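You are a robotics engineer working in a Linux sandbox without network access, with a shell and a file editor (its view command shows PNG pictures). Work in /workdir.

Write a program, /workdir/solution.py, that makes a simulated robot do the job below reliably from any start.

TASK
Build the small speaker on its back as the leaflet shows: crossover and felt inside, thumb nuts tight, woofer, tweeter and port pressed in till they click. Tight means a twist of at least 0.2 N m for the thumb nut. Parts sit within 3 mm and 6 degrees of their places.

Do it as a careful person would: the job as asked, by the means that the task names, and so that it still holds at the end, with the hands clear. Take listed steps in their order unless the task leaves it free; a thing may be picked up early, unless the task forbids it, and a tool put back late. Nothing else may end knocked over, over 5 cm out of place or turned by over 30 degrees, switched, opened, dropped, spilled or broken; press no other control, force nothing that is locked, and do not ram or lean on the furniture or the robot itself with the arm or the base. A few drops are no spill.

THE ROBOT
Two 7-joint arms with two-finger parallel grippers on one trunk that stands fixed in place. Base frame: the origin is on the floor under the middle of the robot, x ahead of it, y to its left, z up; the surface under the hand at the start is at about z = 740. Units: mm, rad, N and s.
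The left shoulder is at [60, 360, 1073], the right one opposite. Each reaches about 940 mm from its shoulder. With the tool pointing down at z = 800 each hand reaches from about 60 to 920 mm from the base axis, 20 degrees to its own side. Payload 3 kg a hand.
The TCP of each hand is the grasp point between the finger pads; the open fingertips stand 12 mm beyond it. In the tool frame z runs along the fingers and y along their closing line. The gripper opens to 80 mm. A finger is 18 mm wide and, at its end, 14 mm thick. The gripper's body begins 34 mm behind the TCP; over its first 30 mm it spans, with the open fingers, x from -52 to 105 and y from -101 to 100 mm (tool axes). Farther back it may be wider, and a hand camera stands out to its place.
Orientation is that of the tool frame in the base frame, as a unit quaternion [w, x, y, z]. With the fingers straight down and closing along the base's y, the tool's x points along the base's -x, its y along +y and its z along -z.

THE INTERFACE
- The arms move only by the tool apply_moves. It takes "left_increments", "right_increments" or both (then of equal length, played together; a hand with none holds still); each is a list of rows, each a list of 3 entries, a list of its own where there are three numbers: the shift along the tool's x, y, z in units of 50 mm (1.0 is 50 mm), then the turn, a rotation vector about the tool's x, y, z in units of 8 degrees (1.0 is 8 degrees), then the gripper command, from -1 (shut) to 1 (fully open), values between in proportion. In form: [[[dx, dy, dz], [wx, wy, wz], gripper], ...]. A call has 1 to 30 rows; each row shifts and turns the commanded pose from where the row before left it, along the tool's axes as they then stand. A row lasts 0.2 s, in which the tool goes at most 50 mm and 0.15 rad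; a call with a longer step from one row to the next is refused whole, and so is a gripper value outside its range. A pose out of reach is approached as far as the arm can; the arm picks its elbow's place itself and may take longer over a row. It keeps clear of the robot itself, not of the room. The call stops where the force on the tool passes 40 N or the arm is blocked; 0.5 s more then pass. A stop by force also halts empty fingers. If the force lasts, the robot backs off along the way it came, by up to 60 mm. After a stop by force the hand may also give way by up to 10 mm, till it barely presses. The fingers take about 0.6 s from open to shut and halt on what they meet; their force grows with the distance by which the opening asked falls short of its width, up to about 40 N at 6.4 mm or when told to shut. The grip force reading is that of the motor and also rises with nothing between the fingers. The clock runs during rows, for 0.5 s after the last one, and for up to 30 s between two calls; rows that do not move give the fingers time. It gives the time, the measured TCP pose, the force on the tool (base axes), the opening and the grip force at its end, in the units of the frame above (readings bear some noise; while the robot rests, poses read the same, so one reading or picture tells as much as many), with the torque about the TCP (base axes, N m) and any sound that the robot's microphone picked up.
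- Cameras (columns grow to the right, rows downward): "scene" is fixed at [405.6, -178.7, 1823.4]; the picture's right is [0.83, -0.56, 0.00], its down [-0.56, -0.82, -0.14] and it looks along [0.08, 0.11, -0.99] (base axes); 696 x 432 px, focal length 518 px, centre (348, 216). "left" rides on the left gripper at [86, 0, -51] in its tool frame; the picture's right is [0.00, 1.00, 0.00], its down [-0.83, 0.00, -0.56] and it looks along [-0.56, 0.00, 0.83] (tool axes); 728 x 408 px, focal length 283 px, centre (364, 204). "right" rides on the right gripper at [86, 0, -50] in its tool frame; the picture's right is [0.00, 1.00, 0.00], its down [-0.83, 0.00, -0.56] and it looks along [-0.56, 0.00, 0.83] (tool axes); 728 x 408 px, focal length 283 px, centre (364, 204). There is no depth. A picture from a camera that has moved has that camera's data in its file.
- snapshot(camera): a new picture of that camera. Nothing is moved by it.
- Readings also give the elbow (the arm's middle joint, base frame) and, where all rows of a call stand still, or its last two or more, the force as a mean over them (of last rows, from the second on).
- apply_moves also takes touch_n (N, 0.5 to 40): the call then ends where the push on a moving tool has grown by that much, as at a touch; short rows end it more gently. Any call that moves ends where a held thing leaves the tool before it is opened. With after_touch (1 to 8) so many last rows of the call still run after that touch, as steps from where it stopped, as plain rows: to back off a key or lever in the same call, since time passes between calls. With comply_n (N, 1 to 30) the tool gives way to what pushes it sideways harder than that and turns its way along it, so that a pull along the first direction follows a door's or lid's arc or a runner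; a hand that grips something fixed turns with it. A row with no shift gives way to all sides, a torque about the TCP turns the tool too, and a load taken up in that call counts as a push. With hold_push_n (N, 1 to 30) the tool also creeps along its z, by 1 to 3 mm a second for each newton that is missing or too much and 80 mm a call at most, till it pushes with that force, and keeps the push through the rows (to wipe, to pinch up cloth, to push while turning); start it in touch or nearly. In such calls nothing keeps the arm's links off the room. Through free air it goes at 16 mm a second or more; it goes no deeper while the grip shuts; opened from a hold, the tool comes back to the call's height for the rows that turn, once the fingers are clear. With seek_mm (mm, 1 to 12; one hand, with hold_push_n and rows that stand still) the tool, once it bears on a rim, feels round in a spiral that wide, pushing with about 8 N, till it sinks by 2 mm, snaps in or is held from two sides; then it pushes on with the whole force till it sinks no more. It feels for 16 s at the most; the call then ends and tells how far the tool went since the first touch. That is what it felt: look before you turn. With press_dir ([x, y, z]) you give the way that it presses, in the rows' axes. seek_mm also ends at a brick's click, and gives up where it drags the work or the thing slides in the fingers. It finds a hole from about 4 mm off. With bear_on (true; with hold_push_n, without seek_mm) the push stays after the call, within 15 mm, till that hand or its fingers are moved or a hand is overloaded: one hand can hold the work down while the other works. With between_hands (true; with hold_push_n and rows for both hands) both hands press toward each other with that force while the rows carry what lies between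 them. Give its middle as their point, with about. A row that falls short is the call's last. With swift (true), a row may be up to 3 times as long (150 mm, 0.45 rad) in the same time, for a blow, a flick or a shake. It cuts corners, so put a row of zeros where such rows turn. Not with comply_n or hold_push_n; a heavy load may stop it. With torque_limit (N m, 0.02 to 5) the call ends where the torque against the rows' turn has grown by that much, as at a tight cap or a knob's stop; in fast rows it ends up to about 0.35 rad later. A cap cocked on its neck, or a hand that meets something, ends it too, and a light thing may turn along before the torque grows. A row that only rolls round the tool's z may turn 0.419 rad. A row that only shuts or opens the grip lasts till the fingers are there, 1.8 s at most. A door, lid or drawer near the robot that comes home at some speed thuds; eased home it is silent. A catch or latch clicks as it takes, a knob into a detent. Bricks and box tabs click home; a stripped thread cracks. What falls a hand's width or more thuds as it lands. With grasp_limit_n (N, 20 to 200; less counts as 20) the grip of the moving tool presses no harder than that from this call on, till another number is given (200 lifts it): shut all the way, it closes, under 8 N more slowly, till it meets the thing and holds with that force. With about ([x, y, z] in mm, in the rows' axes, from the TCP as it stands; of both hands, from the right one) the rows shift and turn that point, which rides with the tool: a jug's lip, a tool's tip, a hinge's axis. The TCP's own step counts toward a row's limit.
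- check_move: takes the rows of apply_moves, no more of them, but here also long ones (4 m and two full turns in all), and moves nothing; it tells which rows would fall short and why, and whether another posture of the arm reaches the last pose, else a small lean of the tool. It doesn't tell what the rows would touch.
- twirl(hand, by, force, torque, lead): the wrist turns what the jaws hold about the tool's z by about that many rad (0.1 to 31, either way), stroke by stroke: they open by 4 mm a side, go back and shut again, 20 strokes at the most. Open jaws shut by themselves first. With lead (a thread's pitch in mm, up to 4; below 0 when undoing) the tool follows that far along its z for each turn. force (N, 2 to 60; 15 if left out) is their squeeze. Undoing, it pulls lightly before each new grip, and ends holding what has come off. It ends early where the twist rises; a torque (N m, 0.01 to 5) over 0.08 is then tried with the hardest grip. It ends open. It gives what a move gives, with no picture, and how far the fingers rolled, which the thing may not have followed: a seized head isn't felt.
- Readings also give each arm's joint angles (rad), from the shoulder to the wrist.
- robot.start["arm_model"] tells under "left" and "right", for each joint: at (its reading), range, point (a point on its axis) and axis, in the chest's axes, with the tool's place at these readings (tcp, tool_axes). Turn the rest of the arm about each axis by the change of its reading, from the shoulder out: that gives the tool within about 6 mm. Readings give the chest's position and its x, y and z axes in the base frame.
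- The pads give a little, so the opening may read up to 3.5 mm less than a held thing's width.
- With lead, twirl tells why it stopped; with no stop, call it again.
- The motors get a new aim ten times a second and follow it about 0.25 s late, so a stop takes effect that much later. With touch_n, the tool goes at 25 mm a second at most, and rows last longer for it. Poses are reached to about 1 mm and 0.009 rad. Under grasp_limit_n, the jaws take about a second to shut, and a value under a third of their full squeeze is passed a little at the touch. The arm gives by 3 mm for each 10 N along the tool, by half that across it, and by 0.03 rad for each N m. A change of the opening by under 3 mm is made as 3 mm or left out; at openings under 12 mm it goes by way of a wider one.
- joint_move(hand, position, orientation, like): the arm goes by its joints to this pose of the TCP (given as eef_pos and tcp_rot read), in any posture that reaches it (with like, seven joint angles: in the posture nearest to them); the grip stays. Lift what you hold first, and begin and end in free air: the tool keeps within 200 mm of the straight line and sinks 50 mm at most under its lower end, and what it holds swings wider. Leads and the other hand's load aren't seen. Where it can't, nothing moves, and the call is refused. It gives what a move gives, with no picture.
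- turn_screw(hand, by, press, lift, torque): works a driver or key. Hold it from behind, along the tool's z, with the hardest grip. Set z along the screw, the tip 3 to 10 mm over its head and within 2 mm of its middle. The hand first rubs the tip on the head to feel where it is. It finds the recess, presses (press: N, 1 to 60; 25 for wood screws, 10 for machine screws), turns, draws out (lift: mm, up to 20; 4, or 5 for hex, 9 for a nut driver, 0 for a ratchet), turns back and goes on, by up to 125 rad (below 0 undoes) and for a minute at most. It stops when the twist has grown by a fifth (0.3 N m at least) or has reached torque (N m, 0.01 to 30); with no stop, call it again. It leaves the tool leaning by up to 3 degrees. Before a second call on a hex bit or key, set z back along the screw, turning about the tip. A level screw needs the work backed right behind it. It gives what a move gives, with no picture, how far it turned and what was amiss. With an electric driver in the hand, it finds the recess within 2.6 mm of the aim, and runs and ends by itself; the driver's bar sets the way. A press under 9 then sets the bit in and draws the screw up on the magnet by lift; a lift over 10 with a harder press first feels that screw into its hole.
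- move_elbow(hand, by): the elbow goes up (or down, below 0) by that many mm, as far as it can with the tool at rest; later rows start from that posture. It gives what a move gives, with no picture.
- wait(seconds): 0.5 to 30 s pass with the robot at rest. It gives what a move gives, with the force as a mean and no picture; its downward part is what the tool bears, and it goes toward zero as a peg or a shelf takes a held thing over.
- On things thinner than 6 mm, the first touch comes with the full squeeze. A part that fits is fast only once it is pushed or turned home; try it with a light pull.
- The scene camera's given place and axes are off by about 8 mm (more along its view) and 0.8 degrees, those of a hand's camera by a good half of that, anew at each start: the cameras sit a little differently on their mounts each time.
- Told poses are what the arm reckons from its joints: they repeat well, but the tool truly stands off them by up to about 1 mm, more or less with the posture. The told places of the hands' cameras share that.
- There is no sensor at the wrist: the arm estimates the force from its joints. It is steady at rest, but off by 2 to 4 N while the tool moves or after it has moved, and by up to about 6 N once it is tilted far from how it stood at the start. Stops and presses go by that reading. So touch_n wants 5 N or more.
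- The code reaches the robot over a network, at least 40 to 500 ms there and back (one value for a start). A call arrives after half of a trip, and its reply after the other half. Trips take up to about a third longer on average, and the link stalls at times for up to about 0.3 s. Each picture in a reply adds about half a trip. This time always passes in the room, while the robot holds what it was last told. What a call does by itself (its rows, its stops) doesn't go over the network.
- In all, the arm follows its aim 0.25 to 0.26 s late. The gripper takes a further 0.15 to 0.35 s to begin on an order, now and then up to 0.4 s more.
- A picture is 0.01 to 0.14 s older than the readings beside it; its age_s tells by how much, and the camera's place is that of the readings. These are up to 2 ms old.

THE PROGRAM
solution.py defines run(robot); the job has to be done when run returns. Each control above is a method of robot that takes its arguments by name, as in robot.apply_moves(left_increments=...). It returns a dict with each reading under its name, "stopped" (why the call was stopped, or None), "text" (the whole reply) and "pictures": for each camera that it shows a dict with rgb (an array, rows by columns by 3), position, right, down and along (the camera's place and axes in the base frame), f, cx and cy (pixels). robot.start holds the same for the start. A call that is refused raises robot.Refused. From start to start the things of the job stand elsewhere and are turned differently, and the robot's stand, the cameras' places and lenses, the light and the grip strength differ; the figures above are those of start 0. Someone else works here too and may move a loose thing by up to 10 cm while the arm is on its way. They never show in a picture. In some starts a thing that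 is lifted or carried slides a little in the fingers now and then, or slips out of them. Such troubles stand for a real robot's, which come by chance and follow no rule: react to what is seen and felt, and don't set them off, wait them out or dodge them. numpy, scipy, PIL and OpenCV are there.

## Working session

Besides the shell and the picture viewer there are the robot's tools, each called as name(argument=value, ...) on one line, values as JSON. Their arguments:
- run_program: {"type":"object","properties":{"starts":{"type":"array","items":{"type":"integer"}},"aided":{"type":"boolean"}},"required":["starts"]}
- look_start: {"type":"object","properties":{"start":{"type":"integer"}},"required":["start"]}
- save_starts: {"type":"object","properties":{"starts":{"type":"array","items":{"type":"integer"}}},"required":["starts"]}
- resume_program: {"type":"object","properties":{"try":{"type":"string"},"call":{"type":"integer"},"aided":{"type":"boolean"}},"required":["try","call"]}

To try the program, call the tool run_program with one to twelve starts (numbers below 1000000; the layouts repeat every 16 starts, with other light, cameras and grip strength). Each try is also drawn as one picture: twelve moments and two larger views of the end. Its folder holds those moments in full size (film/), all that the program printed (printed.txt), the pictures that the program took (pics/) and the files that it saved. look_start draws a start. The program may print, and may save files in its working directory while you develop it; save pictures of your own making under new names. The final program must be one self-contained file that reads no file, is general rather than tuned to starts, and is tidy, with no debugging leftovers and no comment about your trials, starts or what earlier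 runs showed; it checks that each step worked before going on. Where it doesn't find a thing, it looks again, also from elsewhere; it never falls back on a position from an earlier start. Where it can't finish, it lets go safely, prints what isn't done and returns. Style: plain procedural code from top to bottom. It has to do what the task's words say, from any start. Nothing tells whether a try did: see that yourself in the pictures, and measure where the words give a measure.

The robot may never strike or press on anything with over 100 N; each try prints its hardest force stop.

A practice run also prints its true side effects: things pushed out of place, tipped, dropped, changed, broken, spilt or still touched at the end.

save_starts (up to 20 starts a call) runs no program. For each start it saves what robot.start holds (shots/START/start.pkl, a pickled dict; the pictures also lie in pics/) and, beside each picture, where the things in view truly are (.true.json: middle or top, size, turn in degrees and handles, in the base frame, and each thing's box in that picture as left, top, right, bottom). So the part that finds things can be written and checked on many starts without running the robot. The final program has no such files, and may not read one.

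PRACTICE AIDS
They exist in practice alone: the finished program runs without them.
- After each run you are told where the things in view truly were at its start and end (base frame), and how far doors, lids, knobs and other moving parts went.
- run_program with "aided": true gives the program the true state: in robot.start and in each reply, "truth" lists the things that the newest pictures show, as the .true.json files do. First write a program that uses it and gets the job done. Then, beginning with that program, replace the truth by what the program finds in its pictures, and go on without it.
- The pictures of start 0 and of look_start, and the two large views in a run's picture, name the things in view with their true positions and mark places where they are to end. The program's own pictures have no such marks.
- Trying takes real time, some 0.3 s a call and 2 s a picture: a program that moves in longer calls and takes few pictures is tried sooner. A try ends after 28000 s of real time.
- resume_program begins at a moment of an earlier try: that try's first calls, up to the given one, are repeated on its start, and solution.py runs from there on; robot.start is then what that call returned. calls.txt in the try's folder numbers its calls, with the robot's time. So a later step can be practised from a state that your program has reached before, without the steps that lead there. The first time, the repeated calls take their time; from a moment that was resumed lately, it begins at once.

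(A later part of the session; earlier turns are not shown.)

```bash
cd /workdir && cat d_work.py | head -520
```

```text
# ---------------------------------------------------------------- looking over the table

def search_table(name, views, foot, area=None):
    """Only parts of a bright colour are sought at the table's very edge, beyond which the dark robot shows."""
    step = {'cabinet': 4, 'baffle': 4, 'crossover': 3, 'felt': 3}.get(name, 2)
    area = area or (260 if name in BRIGHT else 320, 1000, STATE['wall'] - 10, 300)
    return search(name, views, area, foot, np.arange(0, PERIOD.get(name, 1), 6), step)


def take_stock(views):
    """Finds all things anew, the large ones first; returns the names of the parts that it didn't find."""
    found, missing = [], []
    for name, area in (('leaflet', (700, 1080, -380, 130)), ('leaflet', (700, 1080, 280, 680)), ('rack', (480, 920, 80, 480))):
        x, score = search(name, masked(views, found), area, TABLE, np.arange(-102, -77, 3), 4)
        if score > 0.4:
            found.append(dict(name=name, x=search(name, masked(views, found), around(x, 6), TABLE, x[3] + np.arange(-2, 3), 1.5)[0]))
    closed = 'baffle' in FITTED
    x, score = search_table('baffle' if closed else 'cabinet', masked(views, found), TABLE + 78 * closed)
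    note('stock cabinet', x, score)  #dev
    if THINGS:
        last = speaker()['x']
        x[3] = last[3] + wrap(x[3] - last[3], 180)
        if score < 0.4 or apart(x, last) < 8 and abs(x[3] - last[3]) < 5:
            x = last
    elif score < 0.4:
        return ['cabinet']
    found.append(dict(name='speaker' if closed else 'cabinet', x=at_height(x, TABLE)))
    for name, count in {'baffle': 1, 'woofer': 1, 'crossover': 1, 'felt': 1, 'port': 1, 'tweeter': 1, 'nut': 4}.items():
        for _ in range(count - FITTED.count(name)):
            x, score = search_table(name, masked(views, found), TABLE + 22 * (name == 'baffle'))
            note('stock', name, x, '%.2f' % score, off_truth(name, x))  #dev
            if score > 0.42:
                known = not THINGS or any(apart(t['x'], x) < 10 and not t['doubt'] for t in named(name))
                found.append(dict(name=name, x=x, doubt=not known))
            else:
                missing.append(name)
    THINGS[:] = found + named('rest')
    return missing


def lookalikes(thing, z):
    """The things that a fallen part at height z could be mistaken for. On top of the speaker it is clear of the leaflets."""
    nuts = [dict(name='nut', x=on_speaker((*stud, 87))) for stud in TURNED]
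    drivers = [dict(name=name, x=on_speaker(SEATS[name])) for name in HOLES if name in FITTED]
    return without(thing, small_parts()) + nuts + drivers + (named('leaflet', 'rack') if z < TABLE + 70 else [])


def search_heights(thing, views, area=None):
    """Seeks a part in the cabinet and on top of things as well."""
    levels = [(TABLE + foot, area) for foot in (0, 12, 31, 60)] + [(TABLE + 87, around(speaker()['x'], 115))]
    return max((search_table(kind, masked(views, lookalikes(thing, z)), z, part) for z, part in levels
                for kind in LOOKS if kind.endswith(thing['name'])), key=lambda result: result[1])


def seek_fallen(name, views, lost):
    """Notes where a missing part is to be examined. For one that doesn't show from afar,
    like the dark tweeter on the baffle, that is under the place where it left the hand."""
    thing = dict(name=name, doubt=True)
    x, score = search_heights(thing, masked(views, named('baffle', 'speaker') * (name == 'tweeter')))
    note('fallen', name, x, '%.2f' % score, off_truth(name, x))  #dev
    x = x if score > 0.28 or name not in lost else pose([*lost[name][:2], TABLE])
    if score > 0.15 or name in lost:
        on_top = 'baffle' in FITTED and gap_to(speaker(), x) < 0
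        THINGS.append(dict(thing, x=at_height(x, TABLE + 78) if on_top else x))


def survey():
    """Looks over the whole table, and from further places while something is missing."""
    tours = [{'left': [(400, 130, 0, 0), (720, 130, 0, 0)],
              'right': [(470, -330, 0, -20), (450, -60, 0, -20), (720, -60, 0, 0), (720, -320, 0, 0)]},
             {'left': [(330, 150, 0, 0), (620, 90, -90, 0)],
              'right': [(420, -200, 0, -28), (560, -240, 90, 0), (760, -200, 80, 0), (700, -330, -90, 0)]}]
    views, lost = [], {t['name']: t['x'] for t in small_parts() if t['doubt']}
    for tour in tours:
        for hand, stops in tour.items():
            park(other(hand))
            rise(hand)
            GAP[hand] = 80
            move(hand, within_reach(hand, at_height(AT[hand], 1040)))
            pictures = []
            for x, y, yaw, lean in stops:
                travel(hand, np.array([x, y, 1040, yaw, lean, 0.0]))
                pictures.append(snap(hand))
            if hand not in MOUNT:
                calibrate(hand, pictures)
                learn_tone(hand, [as_view(hand, p, 80) for p in pictures])
            views += [add_tints(hand, as_view(hand, p, 80)) for p in pictures]
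        STATE['wall'] = find_wall(views)
        note('wall', STATE['wall'])  #dev
        missing = take_stock(views)
        if not missing:
            break
    need('cabinet' not in missing, 'the cabinet was not found')
    for name in missing:
        seek_fallen(name, views, lost)


def locate_speaker(view):
    closed = 'baffle' in FITTED
    x = find('baffle' if closed else 'cabinet', view, at_height(speaker()['x'], TABLE + 78 * closed))
    need(x is not None, 'the cabinet is not where it was')
    speaker()['x'] = at_height(x, TABLE)


def view_speaker():
    """Measures where the speaker stands, from high enough to see all of it; returns that view."""
    x = speaker()['x']
    q = handiest('right', [pose(x[:3] + [0, 0, 220], x[3] + half) for half in range(-630, 631, 180)])
    GAP['right'] = 80
    hover('right', within_reach('right', carried(pose([-25, 0, 0]), pose([0, 0, 0]), q)))
    view = look('right')
    locate_speaker(view)
    return view


def apart_from_others(thing, views, x):
    """The views without what could be taken for a part at x, nor the cabinet or baffle beside which it lies."""
    beside = [t for t in named('cabinet', 'speaker', 'baffle') if gap_to(t, x) > 0 and x[2] < TABLE + 70]
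    return masked(views, lookalikes(thing, x[2]) + beside)


def make_out(thing, views):
    """The pose of a part that may lie anyhow, or None. From afar, a part on top of something can seem
    to lie on the table behind it, so a bright one is also sought by its colour at all heights."""
    name, guess = thing['name'], thing['x']
    if name in PERIOD:
        views = apart_from_others(thing, views, guess)
        return crossover_pose(views, guess) if name == 'crossover' else flat_pose(name, views, guess)
    seen, score = search_heights(thing, views, around(guess, 110))
    note('  heights', name, seen, '%.2f' % score, 'guess', guess)  #dev
    elsewhere = name in BRIGHT and score > 0.3 and np.linalg.norm((seen - guess)[:3]) > 20
    starts = [guess, seen] if elsewhere else [guess]
    x, score = max((round_pose(name, apart_from_others(thing, views, x), x) for x in starts), key=lambda result: result[1])
    return x if score > 0.45 else None


def examine(thing):
    """Measures a part from three sides, which differ from try to try and face a wall that is near."""
    name, x = thing['name'], thing['x']
    sides = np.array([-50, 0, 50]) + (0, 15, -15)[STATE['try'] % 3] - 45 * ramp(x[1], -400, -500)

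    def stops(hand):
        return np.array([pose(at_height(x, max(905, x[2] + 110))[:3] - turn([0, 0, yaw]) @ [40, 0, 0], yaw) for yaw in bearing(hand, x) + sides])

    hand = min(('right', 'left'), key=lambda side: strain(side, stops(side)).max() + 10 * (side == 'left'))
    GAP[hand] = 80
    views = []
    for q in stops(hand):
        hover(hand, within_reach(hand, q))
        views.append(look(hand))
    x = make_out(thing, views)
    note('  raw', name, x)  #dev
    need(x is not None, f'the {name} could not be made out')
    for foot in (TABLE, TABLE + 22) if name == 'baffle' else (TABLE,):
        if tilt(x) < 4 and abs(x[2] - foot) < 7:
            x = fit(name, apart_from_others(thing, views, x), pose([*x[:2], foot], x[3]))[0]
    note('EXAMINE', name, x, off_truth(name, x))  #dev
    thing['x'] = x


# ---------------------------------------------------------------- picking up and putting down

def handiest(hand, poses):
    """Of some poses, the one that strains the arm least."""
    poses = np.array(poses)
    return poses[strain(hand, poses).argmin()]


def holding():
    held = STATE['held']
    return bool(held) and reading(held['hand'], 'grip_width') > 8 and reading(held['hand'], 'finger_force') > 5


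def hover(hand, q):
    """Brings the hand over a pose, high enough to pass everything on the way.
    If the elbow would swing into the wall on the way down, the arm starts afresh from its parking place."""
    park(other(hand))
    rise(hand)
    way = way_round(hand, AT[hand], q) if holding() and STATE['held']['thing']['name'] != 'baffle' else [q]
    poses = np.vstack([np.linspace(a, b, 15) for a, b in zip([AT[hand], *way], way)])
    field = distance_field(big_things(), np.array([650, -100]), 480)
    for z in np.arange(900 + 1.5 * tilt(poses).max(), 1100, 20):
        poses[:, 2] = z
        if clearance(field, hand, poses, 80).min() > 15:
            break
    travel(hand, at_height(AT[hand], max(z, AT[hand][2])), *[at_height(stop, max(z, q[2])) for stop in way])
    if wall_room(q) < 60 and reading(hand, 'joint angles')[0] < shoulder_aim(hand, q) - 0.2:
        note('   AFRESH', reading(hand, 'joint angles'))  #dev
        park(hand)
        travel(hand, at_height(q, max(z, q[2])))
    note('hover', hand, q, len(way), 'err', measured(hand) - AT[hand], 'elbow', reading(hand, 'elbow'))  #dev


def pick(thing, hand, q):
    """Corrects the grasp q by a close look, unless the part has just been examined, and shuts the fingers on it."""
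    name, examined = thing['name'], thing['doubt']
    GAP[hand] = opening(thing)
    hover(hand, q)
    thing['doubt'] = True
    if not examined:
        descend(hand, q[2] + (75 if name == 'baffle' else 30))
        x = find(name, look(hand), thing['x'])
        x = thing['x'] if x is None and STATE['try'] > 2 else x
        need(x is not None and apart(x, thing['x']) < 12, f'the {name} is not where it was')
        q, thing['x'] = carried(q, thing['x'], x), x
        move(hand, at_height(q, AT[hand][2]))
    descend(hand, q[2] - 5 * in_cabinet(thing['x']), slack=3 + tilt(q) / 8 + 5 * examined)
    STATE['held'] = dict(thing=thing, hand=hand, grasp=at_height(q, measured(hand)[2]))
    width = grip(hand, 0)
    note('picked', name, hand, q, 'err', measured(hand) - q, 'width', width, reading(hand, 'force'))  #dev
    need(width > (12 if examined else GRIPS[name][3] - 4), f'the fingers missed the {name}')


def let_go(hand, gap):
    STATE['held'] = None
    grip(hand, gap)
    rise(hand)


def put_down(keep_free=()):
    """Sets the part in hand on a free spot of the table, or the baffle back on its rest."""
    thing, hand, grasp = (STATE['held'][key] for key in ('thing', 'hand', 'grasp'))
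    rise(hand)
    if thing['name'] == 'baffle':
        q = baffle_grasp(at_height(named('rest')[0]['x'], TABLE + 22), grasp[3] - thing['x'][3])
    else:
        q = free_spot(thing, hand, grasp, without(thing, THINGS) + list(keep_free))
    hover(hand, q)
    lower(hand, q[2] + 8)
    lower(hand, q[2] - 3 * (tilt(thing['x']) > 0), slack=12, touch=6)
    note('put down', thing['name'], q, 'z', AT[hand][2], reading(hand, 'force'))  #dev
    need(holding(), f"the {thing['name']} slipped out")
    gap = opening(thing)
    thing['x'] = at_height(pose(carried(thing['x'], grasp, q)[:3], thing['x'][3] + q[3] - grasp[3]), TABLE + 22 * (thing['name'] == 'baffle'))
    let_go(hand, gap)


def shift(thing, grasp, keep_free):
    doubt = thing['doubt']
    pick(thing, *grasp[1:3])
    put_down(keep_free)
    thing['doubt'] = doubt


def relocate(thing, keep_free=()):
    """Moves a part to where the right hand can take it upright, after any small part that hinders that.
    A toppled part with no room for the hand to turn it is only brought into the clear."""
    thing['cramped'], x = False, thing['x']
    if tilt(x) > 170:
        ways_over = [np.r_[x[:4], turn([0, 0, angle])[:2, :2] @ x[4:]] for angle in range(0, 360, 90)]
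        thing['x'] = max(ways_over, key=lambda way: any_grasp(dict(thing, x=way), without(thing, THINGS))[0])
    grasp = any_grasp(thing, THINGS)
    toppled = by_board(thing) or thing['name'] in PROFILES and tilt(thing['x']) > 20
    if toppled and grasp[0] < (1 if grasp[3] < 6 else -12):
        thing['cramped'] = True
        plain = any_grasp(thing, THINGS)
        thing['cramped'] = plain[0] > grasp[0] + 2
        grasp = plain if thing['cramped'] else grasp
    if grasp[3] < 6:
        freer = any_grasp(thing, big_things())
        for part in without(thing, small_parts()):
            room = clearance(distance_field([part], thing['x'], 240), freer[1], freer[2][None], opening(thing))[0]
            if freer[3] > grasp[3] + 2 and room < 6:
                shift(part, any_grasp(part, THINGS), keep_free)
        grasp = any_grasp(thing, THINGS)
    note('relocate', thing['name'], thing['x'], 'CRAMPED' * int(thing['cramped']), '%.1f %s %s %.1f' % grasp)  #dev
    need(grasp[0] > -45, f"no hand can get at the {thing['name']}")
    shift(thing, grasp, keep_free)


def place_cabinet():
    """Pulls the cabinet nearer by its end wall, where it is out of reach or shuts a part in."""
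    goal, in_way = cabinet_goal()
    note('cabinet goal', goal - speaker()['x'], [t['name'] for t in in_way])  #dev
    if apart(goal, speaker()['x']) < 1:
        return
    for thing in in_way:
        relocate(thing, sweep(speaker(), goal))
    view_speaker()
    x = speaker()['x']
    wall = min(place(x, [(0, 94, 74), (0, -94, 74)]), key=lambda point: point[0])
    q = handiest('right', [pose(wall, x[3] + half) for half in range(-540, 541, 180)])
    GAP['right'] = 40
    hover('right', q)
    descend('right', q[2])
    need(4 < grip('right', 0) < 14, "the fingers missed the cabinet's wall")
    move('right', q + pose([*(goal - x)[:2], 0]), step=8)
    speaker()['x'] = pose(goal[:3], x[3])
    let_go('right', 40)
    view_speaker()


def baffle_grasp(x, yaw):
    """The fingers go into the woofer's and the tweeter's hole."""
    q = carried(pose((0, 11.4, GRIPS['baffle'][0]), yaw), pose([0, 0, 0]), x)
    return np.r_[q[:2], max(q[2], TABLE + 13.5), wrap(q[3]), q[4:]]


def look_in_hand():
    """Measures the part in the right hand; returns the view with that part masked out."""
    held = STATE['held']
    thing, view = held['thing'], look('right')
    hand = np.r_[view['tcp'], AT['right'][3:]]
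    guess = carried(thing['x'], held['grasp'], hand)
    x, match = fit(thing['name'], [view], guess)
    sunk = max(fit(thing['name'], [view], guess - pose([0, 0, depth]))[1] for depth in (4, 7, 11))
    note('in hand', thing['name'], x, 'moved', x - guess, 'match %.2f sunk %.2f' % (match, sunk), 'err', off_truth(thing['name'], x))  #dev
    need(holding() and match > max(0.2, sunk - 0.12), f"the {thing['name']} sits badly in the fingers")
    need('seen' not in held or apart(x, guess) < 3 and abs(x[3] - guess[3]) < 3, f"the {thing['name']} slid in the fingers")
    held.update(grasp=carried(hand, x, thing['x']), seen=True)
    return masked([view], [dict(thing, x=x)])[0]


def fetch(name):
    """Takes a part with the right hand, in the grasp from which it is fitted."""
    need(named(name), f'the {name} was not found')
    thing = max(named(name), key=lambda t: fitting_grasp(t, THINGS)[0])
    if name == 'baffle':
        if not named('rest'):
            THINGS.append(dict(name='rest', x=pose([*thing['x'][:2], TABLE], thing['x'][3])))
        options = np.array([[baffle_grasp(x, half) for x in (thing['x'], on_speaker(SEATS[name]))] for half in (0, 180)])
        q = min(options, key=lambda both: strain('right', both).sum())[0]
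    else:
        if fitting_grasp(thing, THINGS)[0] < 4:
            relocate(thing)
        q = fitting_grasp(thing, THINGS)[2]
    pick(thing, 'right', q)
    look_in_hand()


# ---------------------------------------------------------------- fitting the parts

def stroke_ends(point):
    """The yaws between which the right hand can roll over a point, whole eighths of a turn apart like the nut's flats."""
    high = min(100, 240 + point[1] / 2)
    return high, high - 45 * min(4, (high - bearing('right', point) + 105) // 45)


def over_seat(seat):
    """The right hand's pose that puts the part in hand on a seat."""
    thing, grasp = STATE['held']['thing'], STATE['held']['grasp']
    x, twist = on_speaker(seat), grasp[3] - thing['x'][3]
    if thing['name'] == 'nut':
        yaws = [stroke_ends(x)[0] - twist]
    elif thing['name'] in PERIOD:
        yaws = x[3] + np.arange(-1440, 1441, PERIOD[thing['name']])
    else:
        yaws = x[3] - twist + np.arange(-630, 631, 180)
    return handiest('right', [carried(grasp, thing['x'], pose(x[:3], yaw)) for yaw in yaws])


def bring(name, seat):
    """Fetches a part and holds it just over the speaker, above its seat; returns the hand's height for the seat.
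    The slanting view from there needs a good guess to start from, and puts the aim a little too far ahead."""
    if 'baffle' in FITTED:
        view_speaker()
    fetch(name)
    q = over_seat(seat)
    need(strain('right', q) < 60, 'the speaker is out of reach')
    hover('right', q)
    descend('right', q[2] + 112 - seat[2])
    locate_speaker(look_in_hand())
    q = over_seat(seat)
    move('right', at_height(nudged(q, -0.6, 0), AT['right'][2]))
    return q[2]


def set_in(z, slack):
    """Lowers the part in hand to height z, feeling for the way in if it lands on a rim."""
    down = lower('right', z - 4, slack + 4, touch=6)
    note('set in', z, measured('right')[2] - z, reading('right', 'force'))  #dev
    if not down and holding():
        stay('right', 3, hold_push_n=8, seek_mm=4)
        AT['right'] = measured('right')
        note('  seek', AT['right'], AT['right'][2] - z, STATE['reply']['stopped'])  #dev
    need(holding() and measured('right')[2] < z + slack, 'the part did not go into its place')


def count_as_fitted(thing):
    FITTED.append(thing['name'])
    THINGS[:] = without(thing, THINGS)
    if thing['name'] == 'baffle':
        speaker()['name'] = 'speaker'


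def is_at(name, x, within):
    seat = on_speaker(SEATS[name])
    return apart(x, seat) < within and abs(x[2] - seat[2]) < 3 and tilt(x) < 5 and abs(wrap(x[3] - seat[3], PERIOD[name])) < 5


def confirm(name):
    """Looks whether the crossover or the felt, which was felt to be down, is still in its place."""
    view = view_speaker()
    x = find(name, view, on_speaker(SEATS[name]), least=0.8)
    note('CONFIRM', name, None if x is None else x - on_speaker(SEATS[name]), off_truth(name, on_speaker(SEATS[name])))  #dev
    need(x is not None and is_at(name, x, within=5), f'the {name} is not in its place')
    count_as_fitted(named(name)[0])


def fit_crossover():
    if 'crossover' not in FITTED:
        set_in(bring('crossover', SEATS['crossover']), slack=3.5)
        let_go('right', 40)
        confirm('crossover')


def felt_is_down():
    """Feels for the felt's top with the fingertips: on the ribs round its pocket it stands higher."""
    return lower('right', TABLE + 46, slack=6, touch=5) and measured('right')[2] > TABLE + 48


def fit_felt():
    """The fingers can only open while their thick part is over the rim, so the felt sinks the last bit by itself."""
    if 'felt' not in FITTED:
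        bring('felt', SEATS['felt'])
        descend('right', TABLE + 62)
        grip('right', 59)
        need(grip('right', 24) < 30, 'the felt clings to the fingers')
        need(felt_is_down(), 'the felt is not down in its pocket')
        note('felt top', measured('right'))  #dev
        let_go('right', 24)
        confirm('felt')


def fit_baffle():
    """The baffle only sinks to the cabinet's rim when all four studs have come through it."""
    if 'baffle' not in FITTED:
        set_in(bring('baffle', SEATS['baffle']), slack=2.5)
        count_as_fitted(STATE['held']['thing'])
        let_go('right', 78)


def tighten(stud, low):
    """Turns on in small steps, at most to the yaw low. The nut is tight when its flats force the fingers apart
    or the whole speaker turns along for more than one step: either takes about twice the twist that is asked for."""
    grip('right', 0)
    view, widths, swivels = look('right'), [], []
    while AT['right'][3] > low + 4:
        need(not roll('right', AT['right'][3] - 5, 5), 'the hand could not roll')
        TURNED[stud] += 5
        before, view = view, look('right')
        widths.append(reading('right', 'grip_width'))
        swivels.append(swivel(before, view, speaker()['x'], stud))
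        note('  tighten', TURNED[stud], 'T %.2f swivel %.1f' % (reading('right', 'wrist_torque')[2], swivels[-1]), 'w', widths[-1], nut_truth())  #dev
        if widths[-1] - min(widths) > 0.65 or np.minimum(swivels[-3:], 3).sum() >= 4.5:
            pivot = on_speaker((*stud, 0))
            speaker()['x'] = carried(speaker()['x'], pivot, pivot - [0, 0, 0, sum(swivels[-3:]), 0, 0])
            return True
    return False


def screw_down(stud):
    """Runs a nut down its six turns of thread stroke by stroke, and tightens it."""
    high, low = stroke_ends(on_speaker((*stud, 0)))
    GAP['right'] = 36
    hover('right', pose(on_speaker((*stud, 150))[:3], high))
    descend('right', TABLE + 145)
    view = look('right')
    locate_speaker(view)
    nut = find('nut', view, on_speaker((*stud, 93 - min(TURNED[stud] / 360, 6))), within=6, least=0.7)
    if nut is None and not TURNED[stud]:
        del TURNED[stud]
        FITTED.remove('nut')
    need(nut is not None, 'the nut is not on its stud')
    centre = pose([*nut[:2], TABLE + 88 + GRIPS['nut'][0]], high)
    move('right', at_height(centre, AT['right'][2]))
    descend('right', centre[2])
    note('screw', centre, high, low, nut_truth())  #dev
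    limit = max(TURNED[stud], THREAD) + 540
    while True:
        need(grip('right', 19) > GRIPS['nut'][3] - 3, 'the fingers missed the nut')
        if TURNED[stud] < THREAD - 1:
            stopped = roll('right', max(low, high - THREAD + TURNED[stud]), 24)
            TURNED[stud] += high - AT['right'][3]
            need(not stopped, f'the hand could not roll: {stopped}')
        note('stroke', int(TURNED[stud]), reading('right', 'wrist_torque'), reading('right', 'force'), reading('right', 'grip_width'), nut_truth())  #dev
        if TURNED[stud] >= THREAD - 1 and AT['right'][3] > low + 20 and tighten(stud, low):
            return let_go('right', 36)
        grip('right', 36)
        need(not roll('right', high, 24), 'the hand could not roll back')
        need(TURNED[stud] < limit, 'the nut does not seat')


def fit_nut(stud):
    if stud not in TURNED:
        set_in(bring('nut', (*stud, 93)), slack=3)
        count_as_fitted(STATE['held']['thing'])
        TURNED[stud] = 0
        let_go('right', 36)
    screw_down(stud)


def probe_hole(z):
    """Lowers the part in hand to height z. Where it lands on the rim of its hole, it is lifted and tried
    a little aside: rubbing round would tip so tall a part in the fingers."""
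    aim = AT['right']
    ring = list(np.radians([180, 60, 300, 120, 240, 0]))
    while not lower('right', z - 4, slack=12, touch=6) and holding() and ring:
        angle, lifted = ring.pop(0), AT['right'] + pose([0, 0, 4])
        note('  rim', measured('right')[2] - z, 'next', np.degrees(angle))  #dev
        move('right', lifted, at_height(nudged(aim, 2.3 * np.cos(angle), 2.3 * np.sin(angle)), lifted[2]))
    note('set in', z, measured('right')[2] - z, reading('right', 'force'))  #dev
    need(holding() and measured('right')[2] < z + 8, 'the part did not go into its hole')


def fit_driver(name):
    """Sets the port, woofer or tweeter in its hole and pushes harder and harder until it clicks."""
    z = bring(name, SEATS[name])
    STATE['clicked'] = False
    probe_hole(z)
    for push in (22, 30, 30):
        if not STATE['clicked']:
            stay('right', 8, hold_push_n=push)
            AT['right'] = measured('right')
            note('press', push, AT['right'], reading('right', 'force'), extra())  #dev
    need(STATE['clicked'], f'the {name} did not click')
    count_as_fitted(STATE['held']['thing'])
    let_go('right', GRIPS[name][2])
```

```bash
cd /workdir && sed -n 520,640p d_work.py; cat z_dev.py; cat e12.py
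```

```text
# ---------------------------------------------------------------- after a trouble

def free_hands():
    """Sets down whatever is held, opens the fingers and takes both hands up."""
    held = STATE['held']
    if held:
        stay(held['hand'], 3)
        if holding():
            put_down()
        else:
            held['thing']['x'] = pose([*AT[held['hand']][:2], TABLE])
    STATE['held'] = None
    for hand in SHOULDER:
        if AT[hand][2] < 880 and GAP[hand] < reading(hand, 'grip_width') > 4:
            grip(hand, min(80, reading(hand, 'grip_width') + 12))
        rise(hand)


def drag_felt(x):
    """Drags the felt, which can't be gripped inside the cabinet, toward its pocket; returns whether it sank in."""
    seat = on_speaker(SEATS['felt'])
    twist = np.clip(wrap(seat[3] - x[3], 180), -30, 30)
    q = handiest('right', [pose(place(x, (0, 0, 26)) + [0, 0, 12], seat[3] + half - twist / 2) for half in range(-630, 631, 180)])
    GAP['right'] = 14
    hover('right', q)
    descend('right', q[2] + 8)
    lower('right', q[2] - 5, slack=10, touch=5)
    pull = (seat - x)[:2] + 7 * unit((seat - x)[:2])
    go('right', AT['right'] + pose([*pull, 0], twist), step=2, hold_push_n=5)
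    AT['right'] = measured('right')
    move('right', AT['right'] + pose([0, 0, 6]))
    down = felt_is_down()
    rise('right')
    view_speaker()
    return down


def put_right(thing):
    """Deals with a part that may have fallen: it stays if it is in its place, else it is stood upright on the table."""
    name = thing['name']
    for _ in range(7):
        examine(thing)
        x = thing['x']
        for stud in STUDS if name == 'nut' else []:
            if stud not in TURNED and apart(x, on_speaker((*stud, 0))) < 4 and x[2] > TABLE + 80:
                TURNED[stud] = 0
                return count_as_fitted(thing)
        if name in ('crossover', 'baffle') and is_at(name, x, within=2.7):
            return count_as_fitted(thing)
        if name == 'baffle' or tilt(x) == 0 and x[2] == TABLE:
            thing['doubt'] = False
            return
        if name != 'felt' or not in_cabinet(x) or x[2] > TABLE + 36:
            relocate(thing)
        elif drag_felt(x):
            return confirm(name)
    need(False, f'the {name} could not be stood upright')


def take_bearings():
    """Finds out how things stand, and gets them ready for the next step."""
    free_hands()
    survey()
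    if not any(t['doubt'] for t in named('baffle')):
        view_speaker()
    for thing in named('baffle') + small_parts():
        if thing['doubt']:
            put_right(thing)
    if 'baffle' not in FITTED:
        place_cabinet()


# ---------------------------------------------------------------- the job

def attempt(title, step, *details):
    """Does a step; after any trouble it takes its bearings and tries again."""
    for number in range(1, 11):
        if number > DEV['tries']: break  #dev
        STATE['try'] = number
        try:
            if number > 1 or not THINGS:
                take_bearings()
            note('STEP', title)  #dev
            step(*details)
            return True
        except (RuntimeError, STATE['robot'].Refused) as trouble:
            print(f'{title}: {trouble}')
            note('TROUBLE', title, trouble)  #dev
    return False


def run(robot):
    for memory in STATE, AT, GAP, MOUNT, TONE, THINGS, FITTED, TURNED:
        memory.clear()
    STATE.update(robot=robot, reply=robot.start, held=None, clicked=False, wall=-np.inf)
    for hand in SHOULDER:
        AT[hand], GAP[hand] = measured(hand), 80
    steps = [('crossover', fit_crossover), ('felt', fit_felt), ('baffle', fit_baffle)]
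    steps += [(f'thumb nut {i + 1}', fit_nut, stud) for i, stud in enumerate(STUDS)]
    steps += [(name, fit_driver, name) for name in ('port', 'woofer', 'tweeter')]
    steps = dev_steps(steps)  #dev
    while steps and attempt(*steps[0]):
        steps.pop(0)
    try:
        free_hands()
        for hand in SHOULDER:
            park(hand)
    except (RuntimeError, robot.Refused) as trouble:
        print(f'Clearing the hands: {trouble}')
    print('Not done: ' + ', '.join(step[0] for step in steps) if steps else 'The speaker is built.')
    dump()  #dev


DEBUG = []
DEV = dict(true=[], keep=[], elbow=0, tries=10)
TNAME={'speaker cabinet':'cabinet','crossover board':'crossover','felt block':'felt','baffle board':'baffle','woofer':'woofer','tweeter':'tweeter','port tube':'port','thumb nut':'nut','leaflet':'leaflet'}
def note(*a): print('%6.1f' % STATE['reply']['clock'], *a, file=open('log.txt', 'a'))
def extra(): return [l for l in STATE['reply']['text'].split('\n') if not l.startswith(('left_', 'right_', 'chest', 'clock', 'truth', 'right joints', 'left joints'))]
def trace(hand, n, options):
    r = STATE['reply']
    print('%6.1f' % r['clock'], hand, n, options, measured(hand), 'F', r[hand + '_force'], 'T', r[hand + '_wrist_torque'], 'w', r[hand + '_grip_width'], r[hand + '_finger_force'], 'elb', r[hand + '_elbow'], r[hand + '_joint angles'], r['stopped'], extra(), file=open('trace.txt', 'a'))
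    DEV['elbow'] = min(DEV['elbow'], r['right_elbow'][1])
    if r['right_elbow'][1] < -400: note('   ELBOW', r['right_elbow'], measured('right'))
    watch(r)
    if any(w in l for l in extra() for w in ('heard', 'leant', 'left the', 'out of reach', 'blocked')): note('   EXTRA', hand, extra())
def keep(hand, reply):
    watch(reply)
    for t in reply.get('truth') or []:
        if t['name'] in TNAME:
            n = TNAME[t['name']]; x = pose([*t['centre'][:2], t['foot_top_z'][0]], t['yaw'])
            if n == 'cabinet': x[:3] = place(x, np.array([0, -6., 0]))
            DEV['true'] = [o for o in DEV['true'] if not (o[0] == n and (n != 'nut' or apart(o[1], x) < 20))] + [(n, x, t['tilt'], np.array(t['centre'], float))]
    DEV['keep'].append(dict(hand=hand, clock=STATE['reply']['clock'], at=AT[hand].copy(), gap=reading(hand, 'grip_width'), truth=reply.get('truth'), fitted=list(FITTED), things=[dict(t) for t in THINGS]))
    note('   pic', len(DEV['keep']) - 1, hand, AT[hand])
    dump()
def off_truth(name, x):
    c = [o for o in DEV['true'] if o[0] == name]
    if not c: return ''
    o = min(c, key=lambda o: np.linalg.norm(o[1][:3] - x[:3])); h = max(s[6] for s in SOLIDS[name]) / 2; d = (x - o[1])[:4]; d[3] = wrap(d[3], PERIOD.get(name, 1e-3))
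    if name != 'cabinet': d[:3] = place(x, (0, 0, h)) - o[3]
    return f'{d} tilt {o[2]}'
def report(): return ''
def dump():
    pickle.dump(dict(keep=DEV['keep'], mount=MOUNT, tone=TONE), open('keep.pkl', 'wb'))
def dev_steps(steps): return steps

def nut_truth():
    T = STATE['reply'].get('truth') or []; p = measured('right')
    n = [t for t in T if t['name'] == 'thumb nut' and apart(np.array(t['centre']), p) < 20]; b = [t for t in T if t['name'] == 'baffle board']
    if not n or not b: return ''
    return 'nut %s foot %s | baffle %s yaw %s | rel %s' % (np.array(n[0]['centre'][:2]) - p[:2], n[0]['foot_top_z'][0], b[0]['centre'][:2], b[0]['yaw'], wrap(n[0]['yaw'] - b[0]['yaw']))

def watch(r):
    last = DEV.setdefault('last', {}); held = STATE.get('held')
    seen = []
    for t in r.get('truth') or []:
        c = np.array(t['centre'], float); n = t['name']
        same = [k for k in last if k[0] == n and k not in seen]
        k = min(same, key=lambda k: np.linalg.norm(last[k][0] - c)) if same else None
        if k is not None and np.linalg.norm(last[k][0] - c) > 12 and len(same) + sum(s[0] == n for s in seen) < {'thumb nut': 4, 'leaflet': 2, 'control knob': 9, 'short glass valve': 9, 'transformer module': 9, 'metal valve': 9, 'tall glass valve': 9}.get(n, 1): k = None
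        if k is None: k = (n, sum(kk[0] == n for kk in last)); last[k] = (c, t['yaw'], t.get('tilt', 0))
        seen.append(k)
        near = [h for h in SHOULDER if np.linalg.norm(measured(h)[:3] - c) < 50]
        if held and TNAME.get(n) == held['thing']['name'] and near:
            q = measured(held['hand']); rel = np.r_[(c - q[:3]) @ axes(q), wrap(t['yaw'] - q[3]), t.get('tilt', 0)]
            if 'rel' in held and (np.linalg.norm(rel[:3] - held['rel'][:3]) > 1.9 or abs(wrap(rel[3] - held['rel'][3])) > 2 or abs(rel[4] - held['rel'][4]) > 2):
                note('   SLID', n, rel - held['rel'], 'tilt', rel[4], 'at', q); held['rel'] = rel
            held.setdefault('rel', rel)
        elif (np.linalg.norm(last[k][0] - c) > 6 or abs(t.get('tilt', 0) - last[k][2]) > 5) and not near:
            note('   MOVED', n, last[k][0], '->', c, 'yaw', last[k][1], t['yaw'], 'tilt', t.get('tilt'), 'hands', measured('left')[:3], measured('right')[:3])
        last[k] = (c, t['yaw'], t.get('tilt', 0))

plain_bring = bring
THREAD = 45
def tighten(stud, low): return True
def dice(): return DEV.setdefault('dice', np.random.default_rng(int(abs(THINGS[4]['x'][0] * 10))))

def bring(name, seat):
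    z = plain_bring(name, seat)
    if name in HOLES:
        a, r = dice().uniform(0, 6.28), dice().uniform(2.3, 3.3)
        note('SABOTAGE', name, r * np.cos(a), r * np.sin(a))
        move('right', nudged(AT['right'], r * np.cos(a), r * np.sin(a)))
    return z

def misplace(stud):
    if stud in DEV.setdefault('done', []): return
    off = [np.sign(stud) * 10.8, np.sign(stud) * [-16, 3], np.sign(stud) * [7, -14]][dice().integers(3) if DEV['done'] else 0]
    z = bring('nut', (*(stud + off), 87))
    lower('right', z - 2, 6, touch=6)
    DEV['done'].append(stud)
    count_as_fitted(STATE['held']['thing']); TURNED[stud] = 0
    let_go('right', 36)

def dev_steps(steps):
    return [steps[2], ('mis1', misplace, STUDS[0]), steps[3], ('mis2', misplace, STUDS[3]), steps[6]] + steps[7:]
DEV['tries'] = 5
```

```bash
cd /workdir && cat b_see.py
```

```text
# ---------------------------------------------------------------- cameras

def project(view, points):
    q = (points - view['p']) @ view['R']
    return q[..., :2] / np.maximum(q[..., 2:], 1.0) * view['f'] + view['c']


def sample(image, uv):
    flat = np.asarray(uv, np.float32).reshape(-1, 2)
    rows = np.zeros((-(-len(flat) // 1024) * 1024, 2), np.float32)
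    rows[:len(flat)] = flat
    out = cv2.remap(image, rows.reshape(-1, 1024, 2), None, cv2.INTER_LINEAR, borderMode=cv2.BORDER_REPLICATE)
    return out.reshape((-1,) + image.shape[2:])[:len(flat)].reshape(uv.shape[:-1] + image.shape[2:])


def smoothed(pictures):
    """The mean of some pictures, and for each pixel the faintest step that is more than grain or shading."""
    image = cv2.GaussianBlur(np.mean([p['rgb'] for p in pictures], 0, np.float32), (0, 0), 0.8)
    grain = np.percentile(np.linalg.norm(np.diff(image[::4], axis=1), axis=2), 30)
    light = cv2.blur(image.mean(2), (5, 5))
    return dict(image=image, faint=3.75 * grain + 0.03 * (light - light.min()) + 0.1)


def edge_normals(view, points, tangents):
    uv = project(view, points)
    along = unit(project(view, points + 0.1 * tangents) - uv)
    return uv, along, along[..., ::-1] * [-1, 1]


def nearest_edges(view, points, tangents, span):
    """The strongest edge within span pixels across each model point: its place, normal and weight."""
    uv, along, across = edge_normals(view, points, tangents)
    s = np.arange(-span - 1, span + 1.01, 0.25)
    line = uv[:, None] + across[:, None] * s[:, None]
    profile = sum(sample(view['image'], line + k * along[:, None]) for k in range(-2, 3)) / 5
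    slope = np.linalg.norm(profile[:, 6:] - profile[:, :-6], axis=2)
    i = slope[:, 1:-1].argmax(1) + 1
    a, b, c = (slope[np.arange(len(uv)), i + k] for k in (-1, 0, 1))
    offset = s[i + 3] + np.clip((a - c) / np.minimum(a - 2 * b + c, -1e-6), -1, 1) / 8
    strength = b / sample(view['faint'], uv)
    return uv + across * offset[:, None], across, ((b >= a) & (b >= c) & (strength > 1)) * np.minimum(strength / 3.5, 1)


def mounted(hand, mount, picture):
    """A hand camera in its tool's frame."""
    skew = turn(mount[3:])
    return dict(p=skew @ (CAM_AT[hand] + mount[:3]), R=skew @ CAM_AXES, f=picture['f'],
                c=np.array([picture['cx'], picture['cy']]) - 0.5)


def calibrate(hand, pictures):
    """Finds how the camera sits on its mount from the edges of the wide open fingertips."""
    mean = smoothed(pictures)
    sides = [((8.13, 2, 10.4), (8.13, 8.5, 10.4), 6), ((8.13, 9.45, 10.4), (8.13, 9.56, -5.35), 9),
             ((8.13, 7.95, -5.35), (-8.13, 7.9, -5.35), 8), ((-8.13, 8, -5.35), (-8.13, 2, -5.35), 6)]
    points = np.vstack([a + np.outer(np.linspace(0.15, 0.85, n), np.subtract(b, a)) for a, b, n in sides]) + [0.6, 40, -0.5]
    tangents = np.vstack([[np.subtract(b, a) / 10] * n for a, b, n in sides])
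    points, tangents = np.vstack([points, points * [1, -1, 1]]), np.vstack([tangents, tangents * [-1, 1, -1]])
    view = mounted(hand, np.zeros(6), pictures[0])
    light = np.log(cv2.GaussianBlur(mean['image'].mean(2), (0, 0), 1) + 10)
    slope = np.dstack([cv2.Sobel(light, -1, 1, 0), cv2.Sobel(light, -1, 0, 1)])
    steps = np.arange(-15, 15.1, 0.75)
    shifts = np.stack(np.meshgrid(steps, steps, steps), -1).reshape(-1, 1, 3)
    contrast = (sample(slope, project(view, points - shifts)) * edge_normals(view, points, tangents)[2]).sum(2)
    mount = np.r_[shifts[np.clip(contrast, -1, 1).mean(1).argmin(), 0], 0, 0, 0]
    for span in (3, 2, 1.5):
        uv, across, weight = nearest_edges(dict(mounted(hand, mount, pictures[0]), **mean), points, tangents, span)
        mount = least_squares(
            lambda m: np.r_[((project(mounted(hand, m, pictures[0]), points) - uv) * across).sum(1) * weight, m[3:] * 1.5],
            mount, loss='cauchy', f_scale=0.5).x
    MOUNT[hand] = mount


def hide(view, points):
    """Marks the part of the picture that these points enclose as not to be used."""
    points = points[(points - view['p']) @ view['R'][:, 2] > 5]
    if len(points):
        cv2.fillConvexPoly(view['open'], cv2.convexHull(project(view, points).round().astype(np.int32)), 0)


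def masked(views, things):
    """Copies of the views with these things marked as not to be used."""
    views = [dict(view, open=view['open'].copy()) for view in views]
    for view in views:
        for thing in things:
            hide(view, corners(thing['name'], thing['x']))
    return views


def as_view(hand, picture, gap):
    """A picture with its camera's true place, the tool's pose, and the fingers masked out."""
    told = Rot.from_matrix(np.array([picture['right'], picture['down'], picture['along']]).T).as_matrix()
    tool = told @ CAM_AXES.T
    tcp = np.array(picture['position']) - tool @ CAM_AT[hand]
    view = dict(mounted(hand, MOUNT[hand], picture), tcp=tcp, tool=tool, **smoothed([picture]))
    view['open'] = np.pad(np.ones(np.subtract(view['image'].shape[:2], 8), np.float32), 4)
    for side in (1, -1):
        for section in (((-1, 12), (16, 12), (16, -7), (-1, -7)), ((6, -5), (18, -5), (30, -28), (17, -28))):
            hide(view, np.array([[x, side * (gap / 2 + y), z] for x in (-12, 12) for y, z in section]))
    view.update(p=tcp + tool @ view['p'], R=tool @ view['R'])
    return view


def log_colours(image, black):
    return np.log(np.maximum(image - black, 0) + 8).astype(np.float32)


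def learn_tone(hand, views):
    black = 0.85 * np.percentile([v['image'][::2, ::2] for v in views], 0.2, axis=(0, 1, 2))
    top = grid(350, 800, -430, 150, TABLE, 10)
    seen = np.vstack([sample(v['image'], project(v, top))[sample(v['open'], project(v, top)) > 0.99] for v in views])
    seen = log_colours(seen, black)
    TONE[hand] = black, np.median(seen - seen[:, 1:2], 0) + np.median(seen[:, 1])


def add_tints(hand, view):
    """Adds a map for each tint, judged against the colour of the table."""
    colour = log_colours(view['image'], TONE[hand][0]) - TONE[hand][1]
    r, b, light = colour[..., 0] - colour[..., 1], colour[..., 2] - colour[..., 1], colour.mean(2)
    view.update(light=light,
                yellow=ramp(-b - np.maximum(r, 0), 0.2, 0.35) * ramp(r, -0.3, -0.15),
                red=ramp(r, 0.45, 0.65),
                green=ramp(-r - b, 0.15, 0.4) * ramp(-r, 0.3, 0.5),
                grey=ramp(b - r, 0.25, 0.4) * ramp(light, 0.15, -0.1) * ramp(r, -0.6, -0.45),
                white=ramp(b - r, 0.13, 0.23) * ramp(light, -0.4, -0.1) * ramp(b - r, 0.55, 0.45),
                brown=ramp(r + 0.55 * b, 0.05, 0.13) * ramp(r, 0.65, 0.45))
    return view


def snap(hand):
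    reply = STATE['robot'].snapshot(camera=hand)
    keep(hand, reply)  #dev
    return reply['pictures'][hand]


def look(hand):
    return add_tints(hand, as_view(hand, snap(hand), reading(hand, 'grip_width')))


# ---------------------------------------------------------------- finding things

def evidence(views, tint, points):
    """How much of a tint the views show at these points."""
    total = sum(sample(np.dstack([v[tint] * v['open'], v['open']]), project(v, points)) for v in views)
    return total[..., 0] / (total[..., 1] + 0.05)


def search(name, views, area, foot, yaws, step=2.0):
    """The pose in the area (x0, x1, y0, y1) at which the colours match the thing best, and a score near 1 for a match."""
    size = max(np.hypot(abs(s[0]) + s[2], abs(s[1]) + s[3]) + s[4] + far for _, _, s, _, far, _ in LOOKS[name])
    n = int(size / step) + 1
    border = n * step
    field = grid(area[0] - border, area[1] + border, area[2] - border, area[3] + border, foot, step)
    patch = grid(-border, border + 0.1, -border, border + 0.1, 0, step)
    maps = {(tint, z): evidence(views, tint, field + [0, 0, z]) for tint, z in {layer[:2] for layer in LOOKS[name]}}
    best = (None, -np.inf)
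    for yaw in yaws:
        local, kernels = patch @ turn([0, 0, yaw]), dict.fromkeys(maps, 0)
        for tint, z, shape, near, far, weight in LOOKS[name]:
            d = outside(shape, local)
            band = ramp(d, near - step / 2, near + step / 2) * ramp(d, far + step / 2, far - step / 2)
            kernels[tint, z] = kernels[tint, z] + weight * band / band.sum()
        score = sum(cv2.matchTemplate(maps[k], kernels[k].astype(np.float32), cv2.TM_CCORR) for k in maps)
        if score.max() > best[1]:
            i, j = np.unravel_index(score.argmax(), score.shape)
            best = pose(field[i + n, j + n], yaw), score.max()
    return best


def find_wall(views):
    """The y of the wall on the right, by the dark seam between it and the table."""
    points = grid(420, 900, -770, -500, TABLE, 2)
    light = evidence(views, 'light', points)
    seam = np.median(np.minimum(light[:, :-12], light[:, 12:]) - light[:, 6:-6], 0)
    DEBUG[:] = [seam]  #dev
    return points[0, 6 + seam.argmax(), 1]


def around(x, within):
    return x[0] - within, x[0] + within + 0.1, x[1] - within, x[1] + within + 0.1


def round_outline(name, x, view):
    """Points on the rims and flanks of a round part that face a view, in the part's frame, and their tangents."""
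    profile = np.array(PROFILES[name])
    eye = (view['p'] - x[:3]) @ attitude(x)
    points, normals = map(np.vstack, zip(*[contour(disc(r), z) for r, z in profile]))
    wall = np.vstack([np.linspace(a, b, int(max(b[1] - a[1], 0) / 2) + 2)[1:-1] for a, b in zip(profile, profile[1:])])
    flank = wall @ [unit(np.cross([0, 0, 1], eye)), [0, 0, 1]]
    points = np.vstack([points, flank, flank * [-1, -1, 1]])
    tangents = np.vstack([np.cross([0, 0, 1], normals), np.tile([0, 0, 1], (2 * len(wall), 1))])
    section = np.vstack([profile, profile[::-1] * [-1, 1]]) * 5 + [0, 10]
    solid = cv2.erode(cv2.fillPoly(np.zeros((250, 250), np.float32), [np.int32(section)], 1), np.ones((5, 5)))
    sight = points[:, None] + unit(eye - points)[:, None] * np.arange(1, 60.0)[:, None]
    shows = sample(solid, np.dstack([np.hypot(sight[..., 0], sight[..., 1]), sight[..., 2]]) * 5 + [0, 10]).max(1) < 0.5
    return points[shows], tangents[shows]


def outline(name, x, view):
    """Points on a thing's edges that face a view, in the thing's frame, and their tangents."""
    if name not in EDGES:
        return round_outline(name, x, view)
    edges = EDGES[name]
    if name == 'cabinet' and 'crossover' in FITTED:
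        edges = WIRED_EDGES
    elif name == 'felt' and in_cabinet(x):
        edges = SUNK_FELT_EDGES
    eye = (view['p'] - x[:3]) @ attitude(x)
    found = []
    for shape, z, side in edges:
        points, normals = contour(shape, z)
        ray = unit(eye - points)
        shows = side * (ray * normals).sum(1) >= 0
        sight = points[:, None] + ray[:, None] * np.arange(2, 110, 2.0)[:, None]
        for s in SOLIDS[name] if name != 'baffle' else []:
            shows &= ~((outside(s[:5], sight) < -0.8) & (sight[..., 2] > s[5] + 0.8) & (sight[..., 2] < s[6] - 0.8)).any(1)
        found.append(np.c_[points, np.cross([0, 0, 1], normals)][shows])
    return np.hsplit(np.vstack(found), 2)


def visible_outline(name, x, view):
    """The part of the outline that lies in the picture and isn't masked."""
    points, tangents = outline(name, x, view)
    shows = sample(view['open'], project(view, place(x, points))) > 0.99
    return points[shows], tangents[shows]


def fit(name, views, guess, spans=(5, 3, 2), loose=False):
    """Refines a thing's pose on its edges, with loose also its height and lean; returns it and the share of edges that match."""
    x = np.array(guess, float)
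    free = np.eye(6)[[True, True, loose, name in PERIOD, loose, loose]]
    for span in spans:
        seen = []
        for view in views:
            points, tangents = visible_outline(name, x, view)
            if len(points) >= 12:
                seen.append((view, points, *nearest_edges(view, place(x, points), tangents @ attitude(x).T, span)))
        if not seen:
            return x, 0.0
        weight = np.hstack([edges[-1] for edges in seen])

        def miss(y):
            return np.hstack([((project(view, place(y, points)) - uv) * across).sum(1) for view, points, uv, across, _ in seen])

        x = x + least_squares(lambda d: np.r_[miss(x + d @ free) * weight, d * 0.1], np.zeros(len(free)), loss='cauchy', f_scale=span / 4).x @ free
    return x, np.mean((abs(miss(x)) < 1.2) & (weight > 0.3))


def find(name, view, guess, within=24, least=0.5):
    """The pose of a thing that should be about at guess, or None if its edges and colours score under least.
    The less clear its colours are, the better its edges have to match elsewhere to show that it has moved."""
    yaws = guess[3] + np.arange(-30, 31, 3) if name in PERIOD else [guess[3]]
    rough, score = search(name, [view], around(guess, within), guess[2], yaws)
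    nearby = [nudged(guess, 7 * np.cos(a), 7 * np.sin(a)) for a in np.radians(range(0, 360, 45)) if name in PERIOD]
    fits = [fit(name, [view], start, (8, 5, 3, 2)) for start in (guess, np.r_[rough[:4], guess[4:]], *nearby)]
    support = np.array([match * len(visible_outline(name, x, view)[0]) for x, match in fits])
    support[1:] *= min(0.86, 0.3 + score)
    x, match = fits[support.argmax()]
    note('find', name, x[:4], 'from guess', (x - guess)[:4], 'score %.2f match %.2f' % (score, match), 'err', off_truth(name, x))  #dev
    return x if match > 0.33 and match + score / 2 > least and apart(x, guess) < within - 2 else None


def flat_pose(name, views, guess):
    """The pose of a flat part that may lie at any height and somewhat aslant."""
    yaws = np.arange(0, PERIOD[name], 6)
    levels = [search(name, views, around(guess, 45), foot, yaws, 3) for foot in np.arange(TABLE, TABLE + 101, 11)]
    starts = [x + [0, 0, 0, 0, *lean] for x, _ in sorted(levels, key=lambda level: -level[1])[:3]
              for lean in ((0, 0), (13, 0), (-13, 0), (0, 13), (0, -13))]
    return max((fit(name, views, x, (10, 6, 3, 2), loose=True) for x in starts), key=lambda result: result[1])[0]


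def green_miss(views, poses):
    """A cost for poses of the crossover: the less, the more green its board covers and the less of anything else."""
    board = grid(-32.5, 35, -20, 22, 1, 5).reshape(-1, 3)
    frames = attitude(poses).transpose(0, 2, 1)
    lowest = poses[:, 2] + (corners('crossover', np.zeros(6))[:96:3] @ frames)[..., 2].min(1) - TABLE
    total = np.maximum(-2 - lowest, 0) / 30 + np.maximum(lowest - 3, 0) / 300
    for view in views:
        sight = view['p'] - poses[:, :3]
        area = (unit(sight) * frames[:, 2]).sum(1, keepdims=True) * 200 ** 2 / (sight ** 2).sum(1, keepdims=True)
        green = sample(view['green'] - (1 - view['green']) * view['open'], project(view, poses[:, None, :3] + board @ frames))
        total -= (green * np.where(outside(disc(13), board) < 0, -area, abs(area))).mean(1)
    return total


def crossover_pose(views, guess):
    """The pose of the crossover, which may have toppled over an edge of its board or onto its coil, or None."""
    def toppled(choices):
        ahead, tip, across = np.radians(choices[..., 3:4]), choices[..., 4:5], choices[..., 5:]
        return np.concatenate([choices[..., :3], choices[..., 3:4] + across, tip * np.cos(ahead), tip * np.sin(ahead)], -1)

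    lows = [np.r_[guess[:2] - 40, TABLE + 10, ahead, 90, across - 20] for ahead in range(0, 360, 90) for across in (0, 90)]
    starts = [toppled(cheapest(lambda c: green_miss(views, toppled(c)), low, low + [80, 80, 50, 90, 90, 40], 3000)) for low in lows]
    options = np.array([flat_pose('crossover', views, guess)] + [fit('crossover', views, x, (6, 4, 3, 2), loose=True)[0] for x in starts])
    DEBUG[:] = green_miss(views, options), options  #dev
    costs = green_miss(views, options) + 0.15 * (tilt(options) > 50)
    best = costs.argmin() if costs.min() < 0 else 0
    x = options[best]
    if tilt(x) < 165:
        return x if costs[best] < 0.5 else None
    long_side = attitude(x)[:, 0]
    heading = np.degrees(np.arctan2(long_side[1], long_side[0]))
    return toppled(np.r_[x[:3], wrap(heading, 90), 179, heading - wrap(heading, 90)])


def edge_directions(view, centre):
    """For the pixels round a centre, cosine and sine of twice the angle across their edge, near 1 in size on a clear one."""
    colour = np.log(view['image'] + 15)
    u, v = cv2.Sobel(colour, -1, 1, 0) / 8, cv2.Sobel(colour, -1, 0, 1) / 8
    strongest = cv2.dilate((u * u + v * v).sum(2), np.ones((3, 3))) + 0.001
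    field = np.dstack([(u * u - v * v).sum(2), 2 * (u * v).sum(2)]) * (view['open'] / strongest)[..., None]
    return sample(field, centre + np.dstack(np.meshgrid(np.arange(-140, 141), np.arange(-140, 141))))


def round_pose(name, views, guess):
    """The pose of a round part that may lie any way up, by trying its outline in many attitudes, and a score near 1 for a match."""
    middle = np.array([0, 0, SOLIDS[name][0][6] / 2])
    shifts = np.stack([grid(-40, 41, -40, 41, z, 1.5) for z in range(-21, 22, 3)]).reshape(-1, 3)
    centres = [project(view, guess[:3] + middle).round() for view in views]
    fields = [edge_directions(view, centre) for view, centre in zip(views, centres)]
    results = []
    for tip, handicap in (0, 0), (35, 0.04), (LYING[name], 0), (135, 0.04), (180, 0):
        options = []
        for a in np.radians(range(0, 360, 12) if tip % 180 else [0]):
            x = np.r_[guess[:3], 0, tip * np.cos(a), tip * np.sin(a)]
            x[:3] += np.r_[(guess[:3] - place(x, middle))[:2], guess[2] - corners(name, x)[:, 2].min()]
            lowest = guess[2] + shifts[:, 2] - TABLE
            score = -10 * (lowest < -4) - 0.03 * (lowest > 4) - handicap
            for view, field, centre in zip(views, fields, centres):
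                points, tangents = round_outline(name, x, view)
                uv, _, across = edge_normals(view, place(x, points), tangents @ attitude(x).T)
                column, row = np.round(uv - project(view, place(x, middle)) + 70).astype(int).clip(0, 140).T
                template = np.zeros((141, 141, 2), np.float32)
                np.add.at(template, (row, column), np.c_[across[:, 0] ** 2 - across[:, 1] ** 2, 2 * across[:, 0] * across[:, 1]])
                match = cv2.dilate(cv2.matchTemplate(field, template, cv2.TM_CCORR), np.ones((5, 5))) - 0.3 * len(uv)
                score = score + sample(match, project(view, place(x, middle) + shifts) - centre + 70) / (25 * middle[2])
            options.append((score.max(), x + pose(shifts[score.argmax()])))
        score, x = max(options, key=lambda option: option[0])
        x, match = fit(name, views, x, (4, 3, 2), loose=True)
        results.append((x, score + match))
    DEBUG[:] = results  #dev
    return max(results, key=lambda result: result[1])


def swivel(before, after, x, stud):
    """How far the speaker at x has turned clockwise about a stud between two views."""
    pivot = pose(place(x, (*stud, 87)))
    walls, normals = map(np.vstack, zip(*[contour(BOX, z, 1.5) for z in np.arange(0, 86, 1.5)]))
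    facing = (unit((after['p'] - x[:3]) @ attitude(x) - walls) * normals).sum(1) > 0.15
    points = place(x, np.vstack([grid(-66, 66, -102, 102, 87, 1.5).reshape(-1, 3), walls[facing]]))
    points = points[abs(apart(points, pivot) - 70) < 40] - pivot[:3]
    before, after = masked([before, after], [dict(name='nut', x=pose(place(x, (*s, 87)))) for s in STUDS])

    def seen(view, angle):
        uv = project(view, place(pose(pivot[:3], -angle), points))
        return np.where(sample(view['open'], uv) > 0.99, np.log(sample(view['image'], uv).mean(1) + 10), np.nan)

    angles = np.arange(-4, 10, 0.5)
    changes = seen(before, 0) - np.array([seen(after, angle) for angle in angles])
    return angles[np.nanmean(abs(changes - np.nanmedian(changes, 1, keepdims=True)), 1).argmin()]
```

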